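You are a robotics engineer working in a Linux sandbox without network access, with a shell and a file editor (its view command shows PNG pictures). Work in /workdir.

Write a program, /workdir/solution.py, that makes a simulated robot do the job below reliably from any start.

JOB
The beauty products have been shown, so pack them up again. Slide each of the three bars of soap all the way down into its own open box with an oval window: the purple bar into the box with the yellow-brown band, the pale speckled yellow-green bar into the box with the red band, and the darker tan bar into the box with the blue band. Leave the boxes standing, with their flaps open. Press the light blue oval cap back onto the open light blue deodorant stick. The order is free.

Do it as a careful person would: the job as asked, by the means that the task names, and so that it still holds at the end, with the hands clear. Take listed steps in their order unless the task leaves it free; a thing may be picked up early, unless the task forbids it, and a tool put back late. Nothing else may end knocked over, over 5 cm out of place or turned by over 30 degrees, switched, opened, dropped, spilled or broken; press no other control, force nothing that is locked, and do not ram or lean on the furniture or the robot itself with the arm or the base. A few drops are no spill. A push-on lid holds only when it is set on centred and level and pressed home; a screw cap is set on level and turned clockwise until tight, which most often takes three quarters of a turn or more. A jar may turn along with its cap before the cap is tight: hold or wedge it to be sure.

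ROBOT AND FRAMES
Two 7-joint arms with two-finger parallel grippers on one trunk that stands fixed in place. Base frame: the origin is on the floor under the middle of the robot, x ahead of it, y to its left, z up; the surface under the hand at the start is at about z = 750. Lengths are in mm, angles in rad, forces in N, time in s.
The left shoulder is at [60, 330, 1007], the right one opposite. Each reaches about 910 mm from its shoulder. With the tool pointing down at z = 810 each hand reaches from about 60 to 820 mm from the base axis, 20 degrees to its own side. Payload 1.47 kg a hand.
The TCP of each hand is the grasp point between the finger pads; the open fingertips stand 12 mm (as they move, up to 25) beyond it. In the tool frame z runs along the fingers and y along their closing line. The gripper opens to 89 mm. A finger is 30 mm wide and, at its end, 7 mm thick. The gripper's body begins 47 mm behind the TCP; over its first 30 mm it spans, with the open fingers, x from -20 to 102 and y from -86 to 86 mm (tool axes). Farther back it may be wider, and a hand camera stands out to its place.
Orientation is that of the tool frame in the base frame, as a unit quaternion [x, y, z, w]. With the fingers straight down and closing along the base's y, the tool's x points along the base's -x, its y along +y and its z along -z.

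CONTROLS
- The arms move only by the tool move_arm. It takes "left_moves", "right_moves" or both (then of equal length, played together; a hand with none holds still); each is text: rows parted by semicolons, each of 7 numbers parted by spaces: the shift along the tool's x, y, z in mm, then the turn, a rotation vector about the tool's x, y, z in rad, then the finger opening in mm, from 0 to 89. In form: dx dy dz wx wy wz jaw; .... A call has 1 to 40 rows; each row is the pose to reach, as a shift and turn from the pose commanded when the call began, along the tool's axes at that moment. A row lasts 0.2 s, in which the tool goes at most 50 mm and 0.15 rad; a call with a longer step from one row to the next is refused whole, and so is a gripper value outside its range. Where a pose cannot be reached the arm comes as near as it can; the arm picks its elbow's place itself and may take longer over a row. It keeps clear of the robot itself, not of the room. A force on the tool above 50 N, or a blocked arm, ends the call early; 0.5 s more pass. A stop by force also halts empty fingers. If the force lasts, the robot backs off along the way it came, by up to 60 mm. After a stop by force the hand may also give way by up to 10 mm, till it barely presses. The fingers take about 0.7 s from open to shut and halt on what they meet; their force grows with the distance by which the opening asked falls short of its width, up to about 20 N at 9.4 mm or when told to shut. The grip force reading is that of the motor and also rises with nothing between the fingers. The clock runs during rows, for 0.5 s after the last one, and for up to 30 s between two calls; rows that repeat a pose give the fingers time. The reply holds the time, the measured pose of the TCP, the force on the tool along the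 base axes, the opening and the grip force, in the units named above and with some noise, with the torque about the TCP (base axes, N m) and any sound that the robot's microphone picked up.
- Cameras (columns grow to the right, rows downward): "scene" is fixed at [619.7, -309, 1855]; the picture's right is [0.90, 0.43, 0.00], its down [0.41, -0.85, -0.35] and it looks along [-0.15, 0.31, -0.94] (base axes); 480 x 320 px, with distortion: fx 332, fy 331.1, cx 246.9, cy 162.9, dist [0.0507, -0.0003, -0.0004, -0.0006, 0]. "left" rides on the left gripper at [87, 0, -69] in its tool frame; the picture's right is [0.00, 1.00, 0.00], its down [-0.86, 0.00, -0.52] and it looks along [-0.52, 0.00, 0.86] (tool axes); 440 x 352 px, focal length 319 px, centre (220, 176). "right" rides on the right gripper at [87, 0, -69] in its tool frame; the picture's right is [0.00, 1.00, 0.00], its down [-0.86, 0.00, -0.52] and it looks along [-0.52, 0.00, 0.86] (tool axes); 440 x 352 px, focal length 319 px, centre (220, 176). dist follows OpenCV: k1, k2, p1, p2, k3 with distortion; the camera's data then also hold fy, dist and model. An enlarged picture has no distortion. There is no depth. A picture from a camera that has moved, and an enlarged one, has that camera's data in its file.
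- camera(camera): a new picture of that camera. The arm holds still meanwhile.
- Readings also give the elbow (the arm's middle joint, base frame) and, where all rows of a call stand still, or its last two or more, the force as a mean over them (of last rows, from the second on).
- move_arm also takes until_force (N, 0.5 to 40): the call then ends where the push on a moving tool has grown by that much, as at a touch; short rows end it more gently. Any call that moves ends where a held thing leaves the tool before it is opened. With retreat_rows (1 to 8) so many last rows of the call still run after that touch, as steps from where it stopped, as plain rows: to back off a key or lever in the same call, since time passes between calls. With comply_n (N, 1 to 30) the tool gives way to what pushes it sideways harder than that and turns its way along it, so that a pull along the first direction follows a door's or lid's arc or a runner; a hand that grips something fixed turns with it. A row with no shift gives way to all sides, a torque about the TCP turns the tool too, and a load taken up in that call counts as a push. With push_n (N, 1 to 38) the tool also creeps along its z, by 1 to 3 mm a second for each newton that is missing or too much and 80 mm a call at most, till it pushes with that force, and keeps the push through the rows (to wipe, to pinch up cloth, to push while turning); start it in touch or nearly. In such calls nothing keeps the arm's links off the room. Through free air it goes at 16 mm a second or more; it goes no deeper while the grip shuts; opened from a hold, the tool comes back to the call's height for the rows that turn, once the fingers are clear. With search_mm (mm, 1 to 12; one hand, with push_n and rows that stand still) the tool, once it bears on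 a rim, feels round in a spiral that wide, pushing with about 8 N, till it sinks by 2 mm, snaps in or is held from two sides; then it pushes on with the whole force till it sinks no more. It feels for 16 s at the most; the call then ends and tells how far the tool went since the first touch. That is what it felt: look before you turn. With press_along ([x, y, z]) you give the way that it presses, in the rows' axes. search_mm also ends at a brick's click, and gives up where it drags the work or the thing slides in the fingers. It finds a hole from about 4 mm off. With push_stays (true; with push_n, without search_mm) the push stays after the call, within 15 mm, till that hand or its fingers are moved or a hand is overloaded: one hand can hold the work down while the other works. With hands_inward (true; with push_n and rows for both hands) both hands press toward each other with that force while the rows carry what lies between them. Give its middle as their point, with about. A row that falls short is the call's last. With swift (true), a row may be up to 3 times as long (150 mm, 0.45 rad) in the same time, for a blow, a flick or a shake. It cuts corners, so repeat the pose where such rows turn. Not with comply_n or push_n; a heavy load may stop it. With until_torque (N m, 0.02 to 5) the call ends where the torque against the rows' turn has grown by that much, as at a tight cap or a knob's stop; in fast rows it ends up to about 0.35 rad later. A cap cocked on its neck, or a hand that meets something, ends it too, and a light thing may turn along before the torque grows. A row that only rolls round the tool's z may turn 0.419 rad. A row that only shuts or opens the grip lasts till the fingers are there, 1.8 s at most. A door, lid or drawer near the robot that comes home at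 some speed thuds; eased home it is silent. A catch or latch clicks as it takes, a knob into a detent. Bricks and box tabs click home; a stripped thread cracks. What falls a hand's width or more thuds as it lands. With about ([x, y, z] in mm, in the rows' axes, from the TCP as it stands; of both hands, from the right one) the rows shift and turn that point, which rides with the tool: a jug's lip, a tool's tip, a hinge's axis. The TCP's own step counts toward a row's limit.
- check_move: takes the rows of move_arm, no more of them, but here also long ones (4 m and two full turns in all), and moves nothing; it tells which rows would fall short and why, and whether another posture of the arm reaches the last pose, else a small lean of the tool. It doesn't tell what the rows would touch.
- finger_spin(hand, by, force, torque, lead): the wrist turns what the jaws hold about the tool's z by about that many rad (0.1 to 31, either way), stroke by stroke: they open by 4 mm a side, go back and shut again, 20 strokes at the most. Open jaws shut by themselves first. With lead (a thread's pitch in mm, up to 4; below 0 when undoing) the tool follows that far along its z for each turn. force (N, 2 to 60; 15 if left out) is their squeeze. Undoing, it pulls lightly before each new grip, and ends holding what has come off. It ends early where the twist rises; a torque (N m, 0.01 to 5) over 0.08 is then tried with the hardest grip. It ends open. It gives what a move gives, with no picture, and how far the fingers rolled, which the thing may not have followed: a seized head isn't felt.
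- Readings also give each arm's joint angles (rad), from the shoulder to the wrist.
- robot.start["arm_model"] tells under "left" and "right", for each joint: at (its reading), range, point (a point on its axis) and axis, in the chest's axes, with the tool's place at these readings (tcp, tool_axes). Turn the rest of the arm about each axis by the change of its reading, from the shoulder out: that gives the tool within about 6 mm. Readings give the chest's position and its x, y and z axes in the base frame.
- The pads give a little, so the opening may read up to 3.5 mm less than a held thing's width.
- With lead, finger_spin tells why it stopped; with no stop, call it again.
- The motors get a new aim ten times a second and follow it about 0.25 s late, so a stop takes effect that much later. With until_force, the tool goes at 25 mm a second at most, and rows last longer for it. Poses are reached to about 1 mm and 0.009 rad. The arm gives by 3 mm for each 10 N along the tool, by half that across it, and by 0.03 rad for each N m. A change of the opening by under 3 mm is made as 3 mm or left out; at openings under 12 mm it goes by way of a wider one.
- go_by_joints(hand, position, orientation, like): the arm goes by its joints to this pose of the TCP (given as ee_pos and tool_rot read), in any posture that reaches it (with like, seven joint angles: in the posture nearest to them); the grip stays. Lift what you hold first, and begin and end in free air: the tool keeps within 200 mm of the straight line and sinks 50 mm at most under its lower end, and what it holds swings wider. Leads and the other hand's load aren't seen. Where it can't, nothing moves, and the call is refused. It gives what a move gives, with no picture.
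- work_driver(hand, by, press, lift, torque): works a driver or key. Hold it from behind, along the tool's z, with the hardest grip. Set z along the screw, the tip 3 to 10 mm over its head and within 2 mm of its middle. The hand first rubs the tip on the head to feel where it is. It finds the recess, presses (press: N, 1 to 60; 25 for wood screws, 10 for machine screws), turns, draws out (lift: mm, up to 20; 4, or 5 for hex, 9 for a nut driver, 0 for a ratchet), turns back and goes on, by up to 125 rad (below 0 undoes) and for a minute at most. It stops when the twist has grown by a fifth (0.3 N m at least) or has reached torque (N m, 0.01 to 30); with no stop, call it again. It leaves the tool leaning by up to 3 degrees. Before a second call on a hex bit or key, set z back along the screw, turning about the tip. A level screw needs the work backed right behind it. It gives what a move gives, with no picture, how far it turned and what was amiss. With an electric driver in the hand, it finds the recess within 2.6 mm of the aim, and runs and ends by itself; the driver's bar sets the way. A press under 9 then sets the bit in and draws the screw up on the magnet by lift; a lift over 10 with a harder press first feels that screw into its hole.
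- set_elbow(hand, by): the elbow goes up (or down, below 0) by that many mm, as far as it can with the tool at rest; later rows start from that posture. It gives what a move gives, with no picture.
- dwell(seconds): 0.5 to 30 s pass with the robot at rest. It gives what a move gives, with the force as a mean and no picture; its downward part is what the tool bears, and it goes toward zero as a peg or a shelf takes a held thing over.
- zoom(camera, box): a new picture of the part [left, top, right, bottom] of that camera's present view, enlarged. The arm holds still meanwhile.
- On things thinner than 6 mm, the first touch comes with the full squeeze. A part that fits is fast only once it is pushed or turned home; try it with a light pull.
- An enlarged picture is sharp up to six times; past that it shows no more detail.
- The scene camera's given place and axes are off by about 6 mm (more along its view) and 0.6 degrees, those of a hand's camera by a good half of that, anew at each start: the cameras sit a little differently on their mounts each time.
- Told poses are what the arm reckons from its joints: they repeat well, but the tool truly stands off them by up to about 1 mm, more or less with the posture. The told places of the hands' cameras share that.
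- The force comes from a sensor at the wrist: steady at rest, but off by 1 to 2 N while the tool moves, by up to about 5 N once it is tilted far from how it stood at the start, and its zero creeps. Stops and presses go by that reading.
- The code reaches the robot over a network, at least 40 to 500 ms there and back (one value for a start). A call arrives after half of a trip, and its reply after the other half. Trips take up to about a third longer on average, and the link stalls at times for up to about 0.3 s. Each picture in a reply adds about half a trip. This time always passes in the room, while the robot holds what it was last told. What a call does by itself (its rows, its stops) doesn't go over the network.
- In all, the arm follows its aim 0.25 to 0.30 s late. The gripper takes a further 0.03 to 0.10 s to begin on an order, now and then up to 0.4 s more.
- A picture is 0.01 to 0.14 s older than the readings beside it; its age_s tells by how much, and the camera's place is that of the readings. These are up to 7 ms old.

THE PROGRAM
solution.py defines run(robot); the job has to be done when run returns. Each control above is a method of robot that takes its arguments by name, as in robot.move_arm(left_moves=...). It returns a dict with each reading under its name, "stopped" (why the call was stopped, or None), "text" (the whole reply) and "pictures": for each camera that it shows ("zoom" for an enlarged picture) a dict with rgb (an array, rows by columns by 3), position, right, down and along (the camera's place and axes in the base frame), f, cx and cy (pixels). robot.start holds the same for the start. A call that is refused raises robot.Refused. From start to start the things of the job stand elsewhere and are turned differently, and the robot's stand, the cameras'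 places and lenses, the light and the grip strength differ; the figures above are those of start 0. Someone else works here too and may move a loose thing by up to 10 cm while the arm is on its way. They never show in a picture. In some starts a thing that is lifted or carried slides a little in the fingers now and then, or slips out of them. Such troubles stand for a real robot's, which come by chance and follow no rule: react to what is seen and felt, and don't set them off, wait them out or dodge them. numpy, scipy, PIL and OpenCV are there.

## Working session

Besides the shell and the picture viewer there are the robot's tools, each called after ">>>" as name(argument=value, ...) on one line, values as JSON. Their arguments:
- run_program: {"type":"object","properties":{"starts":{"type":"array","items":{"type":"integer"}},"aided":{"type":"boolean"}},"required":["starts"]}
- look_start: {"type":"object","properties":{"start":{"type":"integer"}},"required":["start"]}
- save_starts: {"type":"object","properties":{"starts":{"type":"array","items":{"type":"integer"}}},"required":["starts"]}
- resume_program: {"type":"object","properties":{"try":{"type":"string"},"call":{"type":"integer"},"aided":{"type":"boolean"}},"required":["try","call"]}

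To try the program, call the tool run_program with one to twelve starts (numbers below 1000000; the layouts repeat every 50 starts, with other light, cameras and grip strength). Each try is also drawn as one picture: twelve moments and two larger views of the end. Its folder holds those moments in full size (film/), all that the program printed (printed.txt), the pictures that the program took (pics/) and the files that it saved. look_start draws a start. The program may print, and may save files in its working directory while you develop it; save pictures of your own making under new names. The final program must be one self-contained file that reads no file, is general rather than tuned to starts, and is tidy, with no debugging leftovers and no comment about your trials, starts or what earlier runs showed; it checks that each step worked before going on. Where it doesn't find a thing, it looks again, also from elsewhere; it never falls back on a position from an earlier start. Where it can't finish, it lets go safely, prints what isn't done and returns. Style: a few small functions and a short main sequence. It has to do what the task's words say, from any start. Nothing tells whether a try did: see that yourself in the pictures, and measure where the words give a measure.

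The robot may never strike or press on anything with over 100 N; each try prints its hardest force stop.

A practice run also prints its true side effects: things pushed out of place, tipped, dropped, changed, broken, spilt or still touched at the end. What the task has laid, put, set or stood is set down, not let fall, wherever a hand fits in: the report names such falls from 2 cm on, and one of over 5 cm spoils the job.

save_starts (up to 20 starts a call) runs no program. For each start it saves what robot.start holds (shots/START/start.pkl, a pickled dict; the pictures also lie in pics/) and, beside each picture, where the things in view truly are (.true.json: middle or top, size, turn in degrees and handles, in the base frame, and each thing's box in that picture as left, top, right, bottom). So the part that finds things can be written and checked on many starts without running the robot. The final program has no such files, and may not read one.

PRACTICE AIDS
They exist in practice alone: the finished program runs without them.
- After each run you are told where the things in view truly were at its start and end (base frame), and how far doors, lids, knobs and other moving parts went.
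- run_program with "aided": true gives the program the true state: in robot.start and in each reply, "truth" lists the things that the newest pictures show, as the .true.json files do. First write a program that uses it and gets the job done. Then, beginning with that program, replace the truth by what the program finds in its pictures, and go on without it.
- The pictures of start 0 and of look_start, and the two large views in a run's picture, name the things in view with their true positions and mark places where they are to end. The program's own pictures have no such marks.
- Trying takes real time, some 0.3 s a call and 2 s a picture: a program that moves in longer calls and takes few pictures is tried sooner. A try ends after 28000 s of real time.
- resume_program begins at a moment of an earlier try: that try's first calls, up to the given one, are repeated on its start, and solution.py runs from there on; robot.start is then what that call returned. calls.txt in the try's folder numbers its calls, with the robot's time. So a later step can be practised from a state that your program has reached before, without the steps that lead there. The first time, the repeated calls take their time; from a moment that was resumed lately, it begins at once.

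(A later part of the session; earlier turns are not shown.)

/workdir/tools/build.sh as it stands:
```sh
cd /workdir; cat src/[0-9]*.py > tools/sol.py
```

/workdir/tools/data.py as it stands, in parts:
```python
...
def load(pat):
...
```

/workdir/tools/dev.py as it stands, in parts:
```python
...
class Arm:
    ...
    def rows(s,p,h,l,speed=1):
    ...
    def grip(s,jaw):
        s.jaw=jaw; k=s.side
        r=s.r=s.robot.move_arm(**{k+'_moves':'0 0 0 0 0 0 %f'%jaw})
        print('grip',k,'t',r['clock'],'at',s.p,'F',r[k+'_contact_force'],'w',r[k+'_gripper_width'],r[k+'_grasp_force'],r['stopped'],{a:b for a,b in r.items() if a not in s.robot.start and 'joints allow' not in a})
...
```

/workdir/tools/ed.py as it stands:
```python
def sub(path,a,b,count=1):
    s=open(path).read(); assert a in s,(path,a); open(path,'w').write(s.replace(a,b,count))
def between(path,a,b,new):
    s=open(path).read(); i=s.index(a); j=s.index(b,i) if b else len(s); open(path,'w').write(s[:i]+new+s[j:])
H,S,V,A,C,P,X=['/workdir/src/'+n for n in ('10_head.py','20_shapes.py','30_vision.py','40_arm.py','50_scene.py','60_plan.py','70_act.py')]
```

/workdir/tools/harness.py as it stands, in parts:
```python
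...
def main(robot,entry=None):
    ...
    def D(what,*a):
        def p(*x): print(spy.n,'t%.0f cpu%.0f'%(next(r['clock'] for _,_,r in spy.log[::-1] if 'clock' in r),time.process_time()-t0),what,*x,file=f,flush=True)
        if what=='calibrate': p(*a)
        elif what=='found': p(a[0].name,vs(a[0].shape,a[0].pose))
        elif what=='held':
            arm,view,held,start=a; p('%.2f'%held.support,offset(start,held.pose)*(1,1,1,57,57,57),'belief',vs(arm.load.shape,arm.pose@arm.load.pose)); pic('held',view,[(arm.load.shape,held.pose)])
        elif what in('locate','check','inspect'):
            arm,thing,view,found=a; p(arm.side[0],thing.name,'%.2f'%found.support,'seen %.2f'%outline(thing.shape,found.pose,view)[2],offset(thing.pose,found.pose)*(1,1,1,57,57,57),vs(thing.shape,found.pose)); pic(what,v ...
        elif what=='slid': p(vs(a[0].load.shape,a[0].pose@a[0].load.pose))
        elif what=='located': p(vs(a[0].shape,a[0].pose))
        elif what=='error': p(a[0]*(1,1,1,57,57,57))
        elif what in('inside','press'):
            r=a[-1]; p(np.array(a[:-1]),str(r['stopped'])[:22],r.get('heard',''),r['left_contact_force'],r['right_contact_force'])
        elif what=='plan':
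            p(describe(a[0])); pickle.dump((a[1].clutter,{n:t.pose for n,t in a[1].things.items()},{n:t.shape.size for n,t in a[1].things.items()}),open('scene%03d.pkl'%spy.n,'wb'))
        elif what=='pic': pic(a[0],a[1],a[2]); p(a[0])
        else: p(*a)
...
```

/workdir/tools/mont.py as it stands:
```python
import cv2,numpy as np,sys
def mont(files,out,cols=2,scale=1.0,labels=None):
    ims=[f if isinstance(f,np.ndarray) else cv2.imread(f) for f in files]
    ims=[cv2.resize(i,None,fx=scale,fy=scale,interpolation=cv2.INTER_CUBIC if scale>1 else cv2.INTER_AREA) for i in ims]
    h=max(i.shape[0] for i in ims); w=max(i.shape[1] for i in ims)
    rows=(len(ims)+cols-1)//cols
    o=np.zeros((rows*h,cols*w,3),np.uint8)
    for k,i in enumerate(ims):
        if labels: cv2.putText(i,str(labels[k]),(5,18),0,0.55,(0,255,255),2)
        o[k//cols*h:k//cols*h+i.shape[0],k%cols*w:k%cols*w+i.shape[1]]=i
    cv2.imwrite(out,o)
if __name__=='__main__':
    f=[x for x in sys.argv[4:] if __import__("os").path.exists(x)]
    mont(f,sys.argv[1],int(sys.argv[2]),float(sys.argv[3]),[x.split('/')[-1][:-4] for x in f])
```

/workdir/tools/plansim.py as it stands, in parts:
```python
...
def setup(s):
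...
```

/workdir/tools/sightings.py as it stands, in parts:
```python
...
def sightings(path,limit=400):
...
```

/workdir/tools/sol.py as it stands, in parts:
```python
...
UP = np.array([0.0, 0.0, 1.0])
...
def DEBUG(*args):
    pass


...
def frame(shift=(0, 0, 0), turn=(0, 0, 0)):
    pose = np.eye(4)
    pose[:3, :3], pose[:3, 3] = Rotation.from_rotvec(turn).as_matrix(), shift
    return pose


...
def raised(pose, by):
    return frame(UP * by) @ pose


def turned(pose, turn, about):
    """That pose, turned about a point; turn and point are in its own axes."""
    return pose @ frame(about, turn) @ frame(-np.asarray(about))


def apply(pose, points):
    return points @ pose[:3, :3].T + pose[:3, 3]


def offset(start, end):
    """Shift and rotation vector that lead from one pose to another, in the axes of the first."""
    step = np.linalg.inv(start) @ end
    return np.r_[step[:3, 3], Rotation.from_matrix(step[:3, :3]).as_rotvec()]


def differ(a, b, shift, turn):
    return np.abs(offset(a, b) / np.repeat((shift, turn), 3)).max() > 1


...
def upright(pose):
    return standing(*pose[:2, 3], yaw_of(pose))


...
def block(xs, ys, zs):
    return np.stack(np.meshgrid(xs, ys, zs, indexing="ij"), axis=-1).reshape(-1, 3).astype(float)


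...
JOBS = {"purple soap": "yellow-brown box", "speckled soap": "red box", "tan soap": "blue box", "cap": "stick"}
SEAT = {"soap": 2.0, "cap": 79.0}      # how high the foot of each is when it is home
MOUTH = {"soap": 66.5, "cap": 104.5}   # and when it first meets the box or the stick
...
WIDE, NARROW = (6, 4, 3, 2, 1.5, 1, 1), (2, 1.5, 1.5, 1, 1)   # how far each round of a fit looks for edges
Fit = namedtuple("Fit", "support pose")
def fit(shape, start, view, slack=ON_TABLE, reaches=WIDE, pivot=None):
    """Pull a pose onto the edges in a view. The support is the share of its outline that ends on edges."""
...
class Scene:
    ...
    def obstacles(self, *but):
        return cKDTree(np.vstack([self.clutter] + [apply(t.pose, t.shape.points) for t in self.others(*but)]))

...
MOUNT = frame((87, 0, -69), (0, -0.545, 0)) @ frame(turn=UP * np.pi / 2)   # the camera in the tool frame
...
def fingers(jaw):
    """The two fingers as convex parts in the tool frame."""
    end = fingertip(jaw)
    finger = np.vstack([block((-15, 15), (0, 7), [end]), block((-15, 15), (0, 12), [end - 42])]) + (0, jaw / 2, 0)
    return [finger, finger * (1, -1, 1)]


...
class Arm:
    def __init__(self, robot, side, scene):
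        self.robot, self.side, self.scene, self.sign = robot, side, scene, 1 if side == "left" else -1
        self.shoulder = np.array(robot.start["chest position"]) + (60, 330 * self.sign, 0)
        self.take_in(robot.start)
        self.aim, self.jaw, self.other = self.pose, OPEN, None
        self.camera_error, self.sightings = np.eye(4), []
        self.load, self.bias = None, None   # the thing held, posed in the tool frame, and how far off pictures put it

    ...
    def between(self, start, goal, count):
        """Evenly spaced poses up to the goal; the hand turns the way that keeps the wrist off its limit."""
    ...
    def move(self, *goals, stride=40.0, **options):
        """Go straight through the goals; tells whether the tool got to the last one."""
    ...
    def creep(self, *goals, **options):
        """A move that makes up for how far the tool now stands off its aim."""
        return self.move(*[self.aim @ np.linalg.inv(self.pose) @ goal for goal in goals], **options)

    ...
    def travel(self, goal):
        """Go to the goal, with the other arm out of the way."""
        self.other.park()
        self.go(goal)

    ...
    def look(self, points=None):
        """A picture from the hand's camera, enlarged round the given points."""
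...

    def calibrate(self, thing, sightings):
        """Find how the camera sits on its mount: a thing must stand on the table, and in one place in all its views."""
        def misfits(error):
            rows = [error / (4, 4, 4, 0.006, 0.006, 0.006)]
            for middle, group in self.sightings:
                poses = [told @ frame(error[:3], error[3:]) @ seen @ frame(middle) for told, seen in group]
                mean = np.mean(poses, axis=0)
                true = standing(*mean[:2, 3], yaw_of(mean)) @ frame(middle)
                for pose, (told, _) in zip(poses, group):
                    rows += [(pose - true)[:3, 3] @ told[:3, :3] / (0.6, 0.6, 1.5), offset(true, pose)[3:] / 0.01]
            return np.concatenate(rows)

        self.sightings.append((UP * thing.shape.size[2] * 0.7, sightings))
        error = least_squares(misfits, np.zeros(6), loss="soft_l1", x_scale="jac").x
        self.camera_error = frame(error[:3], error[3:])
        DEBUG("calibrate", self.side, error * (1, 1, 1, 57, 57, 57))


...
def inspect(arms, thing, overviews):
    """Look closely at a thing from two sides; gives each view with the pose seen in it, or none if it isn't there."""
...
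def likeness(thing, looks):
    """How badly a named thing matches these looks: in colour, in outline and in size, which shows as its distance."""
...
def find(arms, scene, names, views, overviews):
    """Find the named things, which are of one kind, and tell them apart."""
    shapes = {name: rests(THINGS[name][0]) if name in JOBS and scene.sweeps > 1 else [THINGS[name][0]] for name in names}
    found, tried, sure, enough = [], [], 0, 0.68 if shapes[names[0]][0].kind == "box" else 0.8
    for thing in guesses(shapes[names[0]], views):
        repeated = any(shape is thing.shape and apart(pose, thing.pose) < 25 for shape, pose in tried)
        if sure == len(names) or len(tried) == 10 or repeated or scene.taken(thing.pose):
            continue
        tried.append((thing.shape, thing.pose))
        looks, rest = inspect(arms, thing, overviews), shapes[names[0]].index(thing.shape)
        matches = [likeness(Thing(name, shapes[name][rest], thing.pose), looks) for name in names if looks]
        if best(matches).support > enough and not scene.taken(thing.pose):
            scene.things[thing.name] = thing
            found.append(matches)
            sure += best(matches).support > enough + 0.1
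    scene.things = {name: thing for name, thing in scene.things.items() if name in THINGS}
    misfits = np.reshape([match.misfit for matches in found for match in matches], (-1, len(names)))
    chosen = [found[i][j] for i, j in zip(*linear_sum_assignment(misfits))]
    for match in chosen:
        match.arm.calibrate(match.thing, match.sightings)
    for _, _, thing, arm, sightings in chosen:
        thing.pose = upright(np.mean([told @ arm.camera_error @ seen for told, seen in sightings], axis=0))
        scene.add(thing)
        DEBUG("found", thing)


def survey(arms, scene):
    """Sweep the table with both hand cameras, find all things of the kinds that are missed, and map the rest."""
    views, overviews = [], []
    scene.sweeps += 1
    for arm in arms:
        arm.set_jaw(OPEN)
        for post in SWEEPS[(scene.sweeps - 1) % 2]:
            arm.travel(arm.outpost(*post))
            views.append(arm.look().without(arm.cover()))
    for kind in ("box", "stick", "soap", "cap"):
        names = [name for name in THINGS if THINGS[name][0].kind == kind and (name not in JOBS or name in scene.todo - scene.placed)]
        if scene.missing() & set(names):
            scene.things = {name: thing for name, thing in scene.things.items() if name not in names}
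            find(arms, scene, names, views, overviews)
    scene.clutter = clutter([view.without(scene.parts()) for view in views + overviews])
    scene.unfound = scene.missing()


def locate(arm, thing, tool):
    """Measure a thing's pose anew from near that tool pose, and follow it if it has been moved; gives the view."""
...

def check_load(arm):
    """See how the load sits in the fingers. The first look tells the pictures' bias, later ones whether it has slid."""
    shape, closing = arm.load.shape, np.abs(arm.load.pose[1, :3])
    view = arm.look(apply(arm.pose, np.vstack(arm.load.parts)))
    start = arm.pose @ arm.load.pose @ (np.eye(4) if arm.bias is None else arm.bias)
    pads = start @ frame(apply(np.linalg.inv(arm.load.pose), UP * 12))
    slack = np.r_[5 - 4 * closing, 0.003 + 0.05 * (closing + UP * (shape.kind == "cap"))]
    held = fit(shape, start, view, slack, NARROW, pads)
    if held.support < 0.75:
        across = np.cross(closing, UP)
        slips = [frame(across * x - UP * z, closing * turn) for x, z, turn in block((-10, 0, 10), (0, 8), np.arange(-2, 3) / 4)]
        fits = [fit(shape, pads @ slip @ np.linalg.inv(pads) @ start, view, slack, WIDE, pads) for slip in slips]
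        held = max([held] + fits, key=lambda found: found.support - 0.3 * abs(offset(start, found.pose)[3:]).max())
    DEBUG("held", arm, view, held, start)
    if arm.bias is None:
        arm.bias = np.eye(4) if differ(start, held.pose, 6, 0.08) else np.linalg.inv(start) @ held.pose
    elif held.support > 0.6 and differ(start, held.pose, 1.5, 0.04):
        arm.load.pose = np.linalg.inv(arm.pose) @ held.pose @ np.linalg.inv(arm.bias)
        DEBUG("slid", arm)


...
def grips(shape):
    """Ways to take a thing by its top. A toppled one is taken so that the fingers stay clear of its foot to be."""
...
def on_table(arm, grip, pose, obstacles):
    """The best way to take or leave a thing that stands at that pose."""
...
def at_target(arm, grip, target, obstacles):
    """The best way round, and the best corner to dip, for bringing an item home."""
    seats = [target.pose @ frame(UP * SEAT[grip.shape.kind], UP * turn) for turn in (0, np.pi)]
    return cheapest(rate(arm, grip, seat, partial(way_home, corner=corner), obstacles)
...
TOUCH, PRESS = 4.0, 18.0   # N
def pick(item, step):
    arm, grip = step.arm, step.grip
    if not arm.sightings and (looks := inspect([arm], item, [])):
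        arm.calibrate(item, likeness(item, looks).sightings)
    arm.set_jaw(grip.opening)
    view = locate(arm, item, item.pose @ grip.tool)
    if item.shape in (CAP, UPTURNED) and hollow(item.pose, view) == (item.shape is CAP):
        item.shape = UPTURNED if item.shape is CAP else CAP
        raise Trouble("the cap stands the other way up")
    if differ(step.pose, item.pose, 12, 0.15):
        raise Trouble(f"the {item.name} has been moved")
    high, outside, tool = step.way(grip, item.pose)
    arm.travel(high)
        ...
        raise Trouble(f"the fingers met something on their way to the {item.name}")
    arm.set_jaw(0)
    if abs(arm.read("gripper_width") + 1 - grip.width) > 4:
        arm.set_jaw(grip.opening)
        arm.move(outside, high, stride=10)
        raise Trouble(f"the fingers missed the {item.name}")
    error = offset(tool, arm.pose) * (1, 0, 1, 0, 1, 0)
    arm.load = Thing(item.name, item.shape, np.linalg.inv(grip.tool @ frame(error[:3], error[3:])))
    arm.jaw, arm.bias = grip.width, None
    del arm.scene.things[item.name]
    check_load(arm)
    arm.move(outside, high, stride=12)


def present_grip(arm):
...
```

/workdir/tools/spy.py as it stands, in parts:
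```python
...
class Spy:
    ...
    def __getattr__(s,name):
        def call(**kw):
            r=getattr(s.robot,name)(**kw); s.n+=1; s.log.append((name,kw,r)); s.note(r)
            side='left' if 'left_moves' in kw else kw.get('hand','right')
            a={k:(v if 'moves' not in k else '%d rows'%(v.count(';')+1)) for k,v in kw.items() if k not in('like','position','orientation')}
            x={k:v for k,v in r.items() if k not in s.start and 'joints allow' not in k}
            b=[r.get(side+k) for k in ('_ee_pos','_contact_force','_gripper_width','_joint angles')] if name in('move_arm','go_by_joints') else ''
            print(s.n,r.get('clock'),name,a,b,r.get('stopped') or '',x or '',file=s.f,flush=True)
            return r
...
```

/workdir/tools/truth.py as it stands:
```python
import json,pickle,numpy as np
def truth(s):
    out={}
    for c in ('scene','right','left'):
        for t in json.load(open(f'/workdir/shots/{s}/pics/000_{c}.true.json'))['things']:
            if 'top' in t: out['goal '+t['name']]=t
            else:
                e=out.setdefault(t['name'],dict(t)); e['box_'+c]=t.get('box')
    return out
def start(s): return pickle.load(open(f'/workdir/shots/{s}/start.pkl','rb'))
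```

View /workdir/view/m.png

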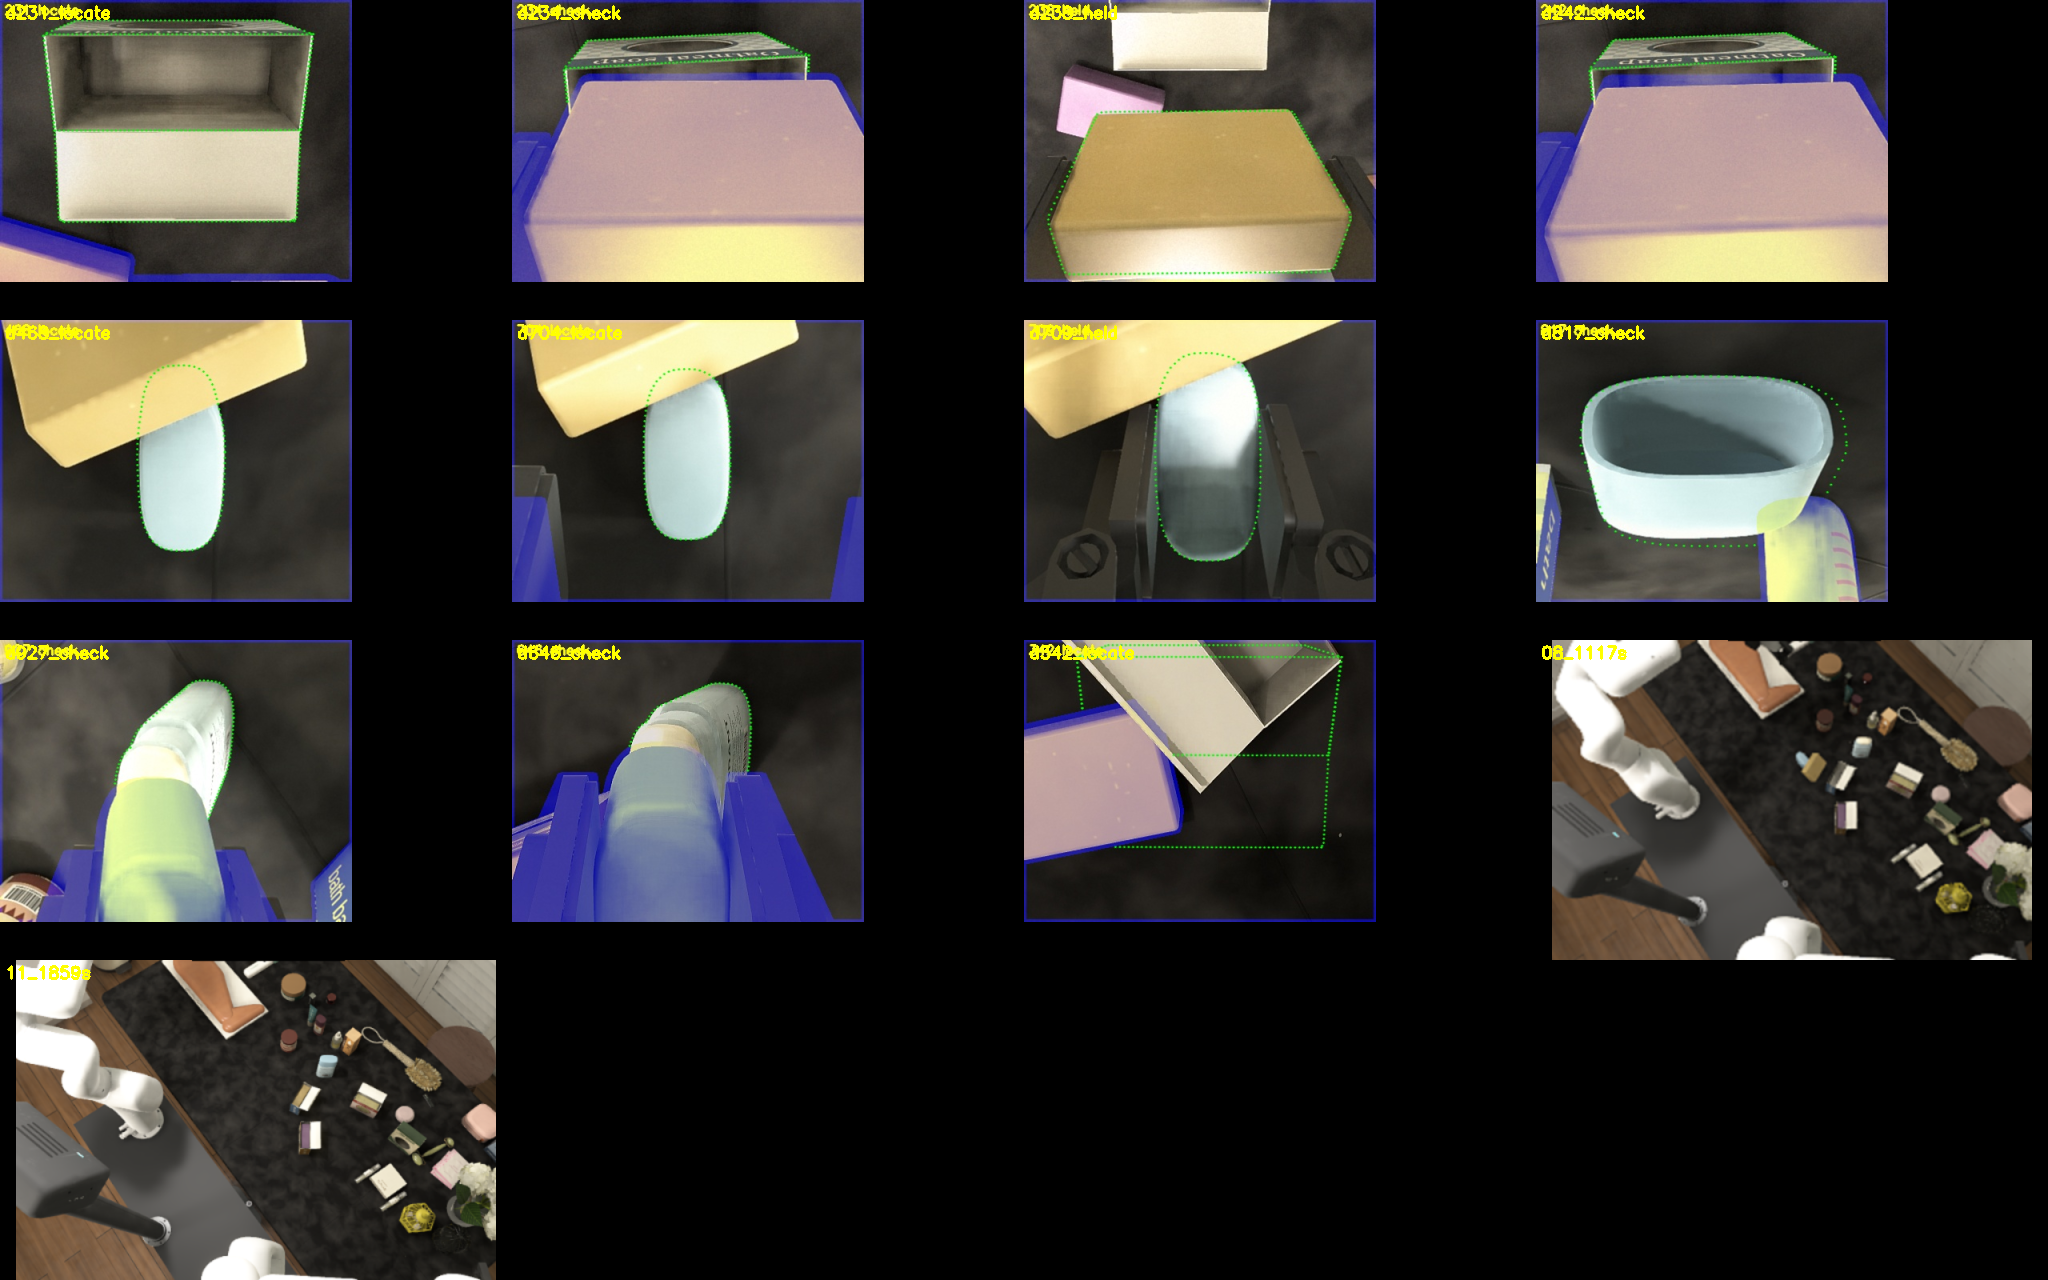

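```bash
cd /workdir && python - <<'E'
import sys; sys.path.insert(0,'tools')
from data import *
np.set_printoptions(precision=1,suppress=True,linewidth=160)
for run,ns in (('1011',(235,243,251)),('1019',(928,936,972)),('1003',(647,)),('1026',(211,219)),('1047',(268,))):
    L=pickle.load(open('runs/021_start%s/log.pkl'%run,'rb'))
    for n in ns:
        k,kw,r=L[n]; s='left' if 'left_moves' in kw else 'right'; rows=kw[s+'_moves'].split(';')
        print(run,n,len(rows),r['stopped'][:150].replace('the force on the tool ',''),r[s+'_contact_force'],r[s+'_moment'])
    del L
E
sed -n '/^214 /,/^252 /p' runs/021_start1011/dbg.txt | grep -v "SAY\|inside" | cut -d' ' -f1,4- | cut -c1-150 | head -14
```

```text
1011 235 40 stopped in row 24 (left hand): changed by as much as was asked; the commanded pose now lies on the row's line, as far along as t [-0.2, -0.3, 0.9] [0.09, -0.03, 0.01]
1011 243 40 stopped in row 24 (left hand): changed by as much as was asked; the commanded pose now lies on the row's line, as far along as t [-0.4, 0.0, 1.0] [0.06, -0.05, 0.01]
1011 251 40 stopped in row 27 (left hand): changed by as much as was asked; the commanded pose now lies on the row's line, as far along as t [0.1, 0.5, 2.2] [0.07, 0.0, 0.01]
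1019 928 40 stopped in row 25 (left hand): changed by as much as was asked; the commanded pose now lies on the row's line, as far along as t [0.3, 1.1, 2.5] [0.08, 0.28, 0.02]
1019 936 40 stopped in row 24 (left hand): changed by as much as was asked; the commanded pose now lies on the row's line, as far along as t [0.3, 0.4, 1.7] [0.13, 0.22, 0.04]
1019 972 40 stopped in row 25 (left hand): changed by as much as was asked; the commanded pose now lies on the row's line, as far along as t [0.6, 0.8, 2.6] [0.11, 0.2, -0.04]
1003 647 40 stopped in row 25 (right hand): changed by as much as was asked; the commanded pose now lies on the row's line, as far along as  [-0.7, -0.1, 0.3] [0.0, -0.04, 0.01]
1026 211 40 stopped in row 29 (left hand): changed by as much as was asked; the commanded pose now lies on the row's line, as far along as t [-0.3, 1.4, 2.4] [0.06, -0.03, 0.02]
1026 219 40 stopped in row 26 (left hand): changed by as much as was asked; the commanded pose now lies on the row's line, as far along as t [-0.3, 1.3, 1.9] [0.05, -0.04, 0.02]
1047 268 40 stopped in row 26 (left hand): changed by as much as was asked; the commanded pose now lies on the row's line, as far along as t [-1.1, 0.2, 2.0] [0.07, -0.04, -0.02]
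214 tint purple soap -0.06 -9.4 0.99
214 tint speckled soap -0.06 -0.4 1.0
214 tint tan soap -0.06 -9.4 0.99
214 calibrate left [-2.74  3.59  7.91  0.33  0.03  0.17]
214 calibrate left [-2.68  3.88  7.99  0.37  0.03  0.17]
214 calibrate right [ 0.74 -1.1   4.37 -0.35 -0.05 -0.03]
214 found purple soap  vs lavender soap [ 0.9 -0.7  0.5] dyaw -0.5 tilt 90
214 found tan soap  vs oatmeal soap [ 0.4 -0.6  0.1] dyaw -0.4 tilt 180
214 found speckled soap  vs mint soap [0.5 0.2 0.1] dyaw 0.6 tilt 0
214 plan tan:lE0(0.9+0.3)
220 locate l tan soap 1.00 seen 1.00 [-0.45  0.69 -0.17 -0.16  0.   -0.13]  vs oatmeal soap [-0.4 -0.9 -0. ] dyaw -0.5 tilt 180
220 located  vs oatmeal soap [-0.3 -0.9  0.1] dyaw -0.5 tilt 180
222 check l tan soap 0.75 seen 1.00 [ 0.09  0.03 -0.07  0.02 -0.    0.04]  vs oatmeal soap [-0.3 -0.8  0.1] dyaw -0.4 tilt 180
225 held 0.91 [ 0.02  1.25 -0.35  0.02 -0.12  0.05] belief  vs oatmeal soap [ 0.9 -0.6 -0.8] dyaw 0.2 tilt 180
```

```bash
cd /workdir && python - <<'E'
import sys; sys.path.insert(0,'tools')
from data import *
np.set_printoptions(precision=1,suppress=True,linewidth=160)
for run,ns in (('1011',(235,)),('1019',(928,)),('1003',(647,))):
    L=pickle.load(open('runs/021_start%s/log.pkl'%run,'rb'))
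    for n in ns:
        k,kw,r=L[n]; s='left' if 'left_moves' in kw else 'right'; rows=np.array([x.split() for x in kw[s+'_moves'].split(';')],float)
        P=lambda r:frame(r[s+'_ee_pos'],Rotation.from_quat(r[s+'_tool_rot']).as_rotvec())
        p0=P(next(x[2] for x in L[n-1::-1] if s+'_ee_pos' in x[2])); o=offset(p0,P(r))
        print(run,n,r['stopped'][130:330]); print('end',o*(1,1,1,57,57,57))
        for i in (9,15,20,23,25,28): print(i+1,rows[i,:6]*(1,1,1,57,57,57))
    del L
E
```

```text
1011 235 e, as far along as the tool got
end [-4.7 -6.2 11.6  3.2 -7.2  0. ]
10 [-3.4 -2.  10.7  0.2 -0.2 -0.1]
16 [-8.4 -7.1  8.8  0.2 -0.2 -0.1]
21 [-5.7 -6.4 12.1  2.5 -5.1 -0.1]
24 [-3.1 -5.2 14.8  4.2 -8.8 -0. ]
26 [ -1.4  -4.5  16.6   5.3 -11.2  -0. ]
29 [  1.2  -3.3  19.4   7.  -14.9  -0. ]
1019 928 e, as far along as the tool got
end [ 6.8 -7.7 18.5 -9.1 -4.2  0.3]
10 [-1.3  3.1 11.4  0.1  0.2  0.1]
16 [ 3.6 -1.6 14.   0.1  0.2  0.1]
21 [ 6.1 -5.5 18.2 -5.6 -2.5  0.2]
24 [ 7.3 -8.  21.  -9.9 -4.5  0.2]
26 [  8.1  -9.6  22.9 -12.8  -5.8   0.2]
29 [  9.3 -12.   25.7 -17.   -7.8   0.2]
1003 647 ne, as far along as the tool got
end [ 1.2 -6.7 21.6 -7.9 -3.8 -2.2]
10 [-4.4  3.5 11.9  0.1  0.1  0.1]
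16 [-0.3 -1.2 15.6  0.1  0.1  0.1]
21 [ 0.9 -5.1 20.4 -5.  -2.4 -1.3]
24 [ 1.3 -7.5 23.5 -8.8 -4.2 -2.3]
26 [  1.5  -9.1  25.6 -11.4  -5.4  -2.9]
29 [  1.9 -11.5  28.7 -15.2  -7.3  -4. ]
```

```bash
cd /workdir && python - <<'E'
import sys; sys.path.insert(0,'tools')
from ed import *
sub(A,'self.camera_error, self.sightings = np.eye(4), []','self.camera_error, self.sightings, self.centred = np.eye(4), [], []')
between(A,'    def calibrate(',None,'''    def calibrate(self):
        """Find how the camera sits on its mount: a thing must stand on the table, at one place in all its views,
        and one that is held must be midway between the fingers."""
        def misfits(error):
            fix = frame(error[:3], error[3:])
            rows = [error / (4, 4, 4, 0.006, 0.006, 0.006), [apply(MOUNT @ fix, point)[1] / 0.15 for point in self.centred]]
            for group in self.sightings:
                poses = [told @ fix @ seen @ frame(UP * 40) for told, seen in group]
                true = raised(upright(np.mean(poses, axis=0)), 40)
                for pose, (told, _) in zip(poses, group):
                    rows += [(pose - true)[:3, 3] @ told[:3, :3] / (0.6, 0.6, 1.5), offset(true, pose)[3:] / 0.01]
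            return np.concatenate(rows)

        error = least_squares(misfits, np.zeros(6), loss="soft_l1", x_scale="jac").x
        self.camera_error = frame(error[:3], error[3:])
        DEBUG("calibrate", self.side, error * (1, 1, 1, 57, 57, 57))


''')
sub(C,'''    for match in chosen:
        match.arm.calibrate(match.thing, match.sightings)
''','''    for arm in arms:
        arm.sightings += [match.sightings for match in chosen if match.arm is arm]
        arm.calibrate()
''')
sub(X,'''        arm.calibrate(item, likeness(item, looks).sightings)
''','''        arm.sightings.append(likeness(item, looks).sightings)
        arm.calibrate()
''')
between(C,'def check_load(',None,'''def see_load(arm, start):
    """Fit the load, from that pose on, with the freedom that it has between the fingers."""
    shape, closing = arm.load.shape, np.abs(arm.load.pose[1, :3])
    view = arm.look(apply(arm.pose, np.vstack(arm.load.parts)))
    start = arm.pose @ start
    pads = start @ frame(apply(np.linalg.inv(arm.load.pose), UP * 12))
    slack = np.r_[5, 5, 5, 0.003 + 0.05 * (closing + UP * (shape.kind == "cap"))]
    held = fit(shape, start, view, slack, NARROW, pads)
    if held.support < 0.8:
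        across = np.cross(closing, UP)
        slips = [frame(across * x - UP * z, closing * turn) for x, z, turn in block((-10, 0, 10), (0, 8), np.arange(-2, 3) / 4)]
        fits = [fit(shape, pads @ slip @ np.linalg.inv(pads) @ start, view, slack, WIDE, pads) for slip in slips]
        held = max([held] + fits, key=lambda found: found.support - 0.3 * abs(offset(start, found.pose)[3:]).max())
    DEBUG("held", arm, view, held, start)
    return Fit(held.support, np.linalg.inv(arm.pose) @ held.pose)


def learn_load(arm):
    """Look at a load that still stands on the table, to learn how far off the pictures put it."""
    held, arm.bias = see_load(arm, arm.load.pose), np.eye(4)
    if held.support > 0.7 and not differ(arm.load.pose, held.pose, 6, 0.08):
        seen = np.linalg.inv(MOUNT @ arm.camera_error) @ held.pose
        arm.centred.append(apply(seen, UP * arm.load.shape.size[2] * 0.7))
        arm.calibrate()
        arm.bias = np.linalg.inv(arm.load.pose) @ MOUNT @ arm.camera_error @ seen


def check_load(arm):
    """See whether the load has slid in the fingers."""
    held = see_load(arm, arm.load.pose @ arm.bias)
    if held.support > 0.6 and differ(arm.load.pose @ arm.bias, held.pose, 1.2, 0.03):
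        arm.load.pose = held.pose @ np.linalg.inv(arm.bias)
        DEBUG("slid", arm)


''')
sub(X,'''    arm.jaw, arm.bias = grip.width, None
    del arm.scene.things[item.name]
    check_load(arm)''','''    arm.jaw = grip.width
    del arm.scene.things[item.name]
    learn_load(arm)''')
E
sh tools/build.sh
cat > tools/exp_entry.py <<'E'
import sys; sys.path.insert(0,'/workdir/tools')
from sol import *
import sol,plansim,pickle,os
CASES={61:('cap',0,15),76:('cap',1,30),97:('tan soap',1,0),53:('tan soap',0,30)}
PATH={'S':[(0,0,7,0,0),(0,0,-12,0,0)],
 'A':[(-4,-4,7,1,1),(-4,-4,-5,1,1),(2,2,-5.5,1,1),(2.5,2.5,-6.5,0,0),(0,0,-12,0,0)],
 'B':[(-4,-4,7,1,1),(-4,-4,-5,1,1),(2.5,-4,-5,1,1),(2.5,-4,-4.5,0,1),(2,2.5,-4.5,0,1),(2,2.5,-6,0,0),(0,0,-12,0,0)],
 'C':[(-4,-4,7,1,1),(-4,-4,-7,1,1),(2.5,-4,-7,1,1),(2,-4,-4,0,1),(1,2.5,-4,0,1),(1,2.5,-6,0,0),(0,0,-12,0,0)]}
def path(grip,pose,corner,name,off):
    shape=grip.shape; mouth=raised(pose,MOUTH[shape.kind]-SEAT[shape.kind])@frame((*off,0)); foot=corner*shape.size/2
    w=corner if shape.kind=='soap' else -corner
    return [turned(mouth@frame(w*(x,y,0)+UP*z),np.cross(UP,corner*(.14*a,.3*b,0)),foot)@grip.tool for x,y,z,a,b in PATH[name]]
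def entry(robot):
    S=int(os.getcwd().split('start')[-1]); name,ends,lean=CASES[S]
    _,sc=plansim.setup(S%50); arms=l,r=Arm(robot,'left',sc),Arm(robot,'right',sc); l.other,r.other=r,l
    it,tg=sc.things[name],sc.things[JOBS[name]]; ob=sc.obstacles(it); be=sc.obstacles(it,tg)
    G=[g for g in grips(it.shape) if (g.width>40)==ends and g.cost<.61*ends+.71*np.radians(lean)**2+.01 and abs(np.degrees(np.arcsin(g.tool[2,0]))-lean)<1]
    t,lv=min(((on_table(a,g,it.pose,ob),at_target(a,g,tg,be)) for a in arms for g in G),key=lambda p:p[0].cost+p[1].cost); arm=t.arm
    sol.DEBUG('opt',t.cost,lv.cost)
    for th in (tg,):
        looks=inspect([arm],th,[]); arm.sightings.append(likeness(th,looks).sightings); arm.calibrate()
    pick(it,t); res={}
    offs=[(0,0),(1.3,0),(-1.3,0),(0,1.3),(0,-1.3),(2.7,0),(-2.7,0),(0,2.7),(0,-2.7),(2,2),(-2,-2),(2,-2),(-2,2)]
    for off in offs:
        for v in ('SAC' if name=='cap' else 'AB'):
            if v=='S' and np.hypot(*off)>2.75: continue
            rel=np.linalg.inv(tg.pose)@lv.pose; corner=lv.way.keywords['corner']
            locate(arm,tg,path(present_grip(arm),lv.pose,corner,'S',(0,0))[-1]); lv=lv._replace(pose=tg.pose@rel)
            way=path(present_grip(arm),lv.pose,corner,v,np.multiply(off,corner[:2]))
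            arm.travel(way[0]); ok=arm.creep(*way,stride=1.4,until_force=TOUCH); sol.DEBUG('trial',v,off,ok,round(arm.pose[2,3]-way[-1][2,3],1),str(arm.reply['stopped'])[11:17])
            res[v]=res.get(v,'')+('+' if ok else '-'); arm.move(raised(arm.aim,22),stride=5)
    print(res)
E
cat > solution.py <<'E'
import sys; sys.path.insert(0,'/workdir/tools')
def run(robot):
    import harness,exp_entry
    harness.main(robot,exp_entry.entry)
E
cat > /tmp/t.py <<'E'
import sys,os; sys.path.insert(0,'/workdir/tools')
import exp_entry,sol
from truth import start
for s in exp_entry.CASES:
    class R: start=start(s%50)
    os.getcwd=lambda:'start%d'%s; sol.DEBUG=print
    try: exp_entry.entry(R)
    except AttributeError: pass
E
python /tmp/t.py
```

```text
opt 0.8985051248244245 inf
opt 0.3998404295898264 0.40270904951994146
opt 0.3790462800677813 0.3042030497357811
opt 0.1445051200303753 0.12309809536262274
```

```bash
cd /workdir && sed -i 's/CASES={61:/CASES={69:/' tools/exp_entry.py && python /tmp/t.py | head -1
```

```text
opt 0.34017283070025295 0.03505452654328809
```

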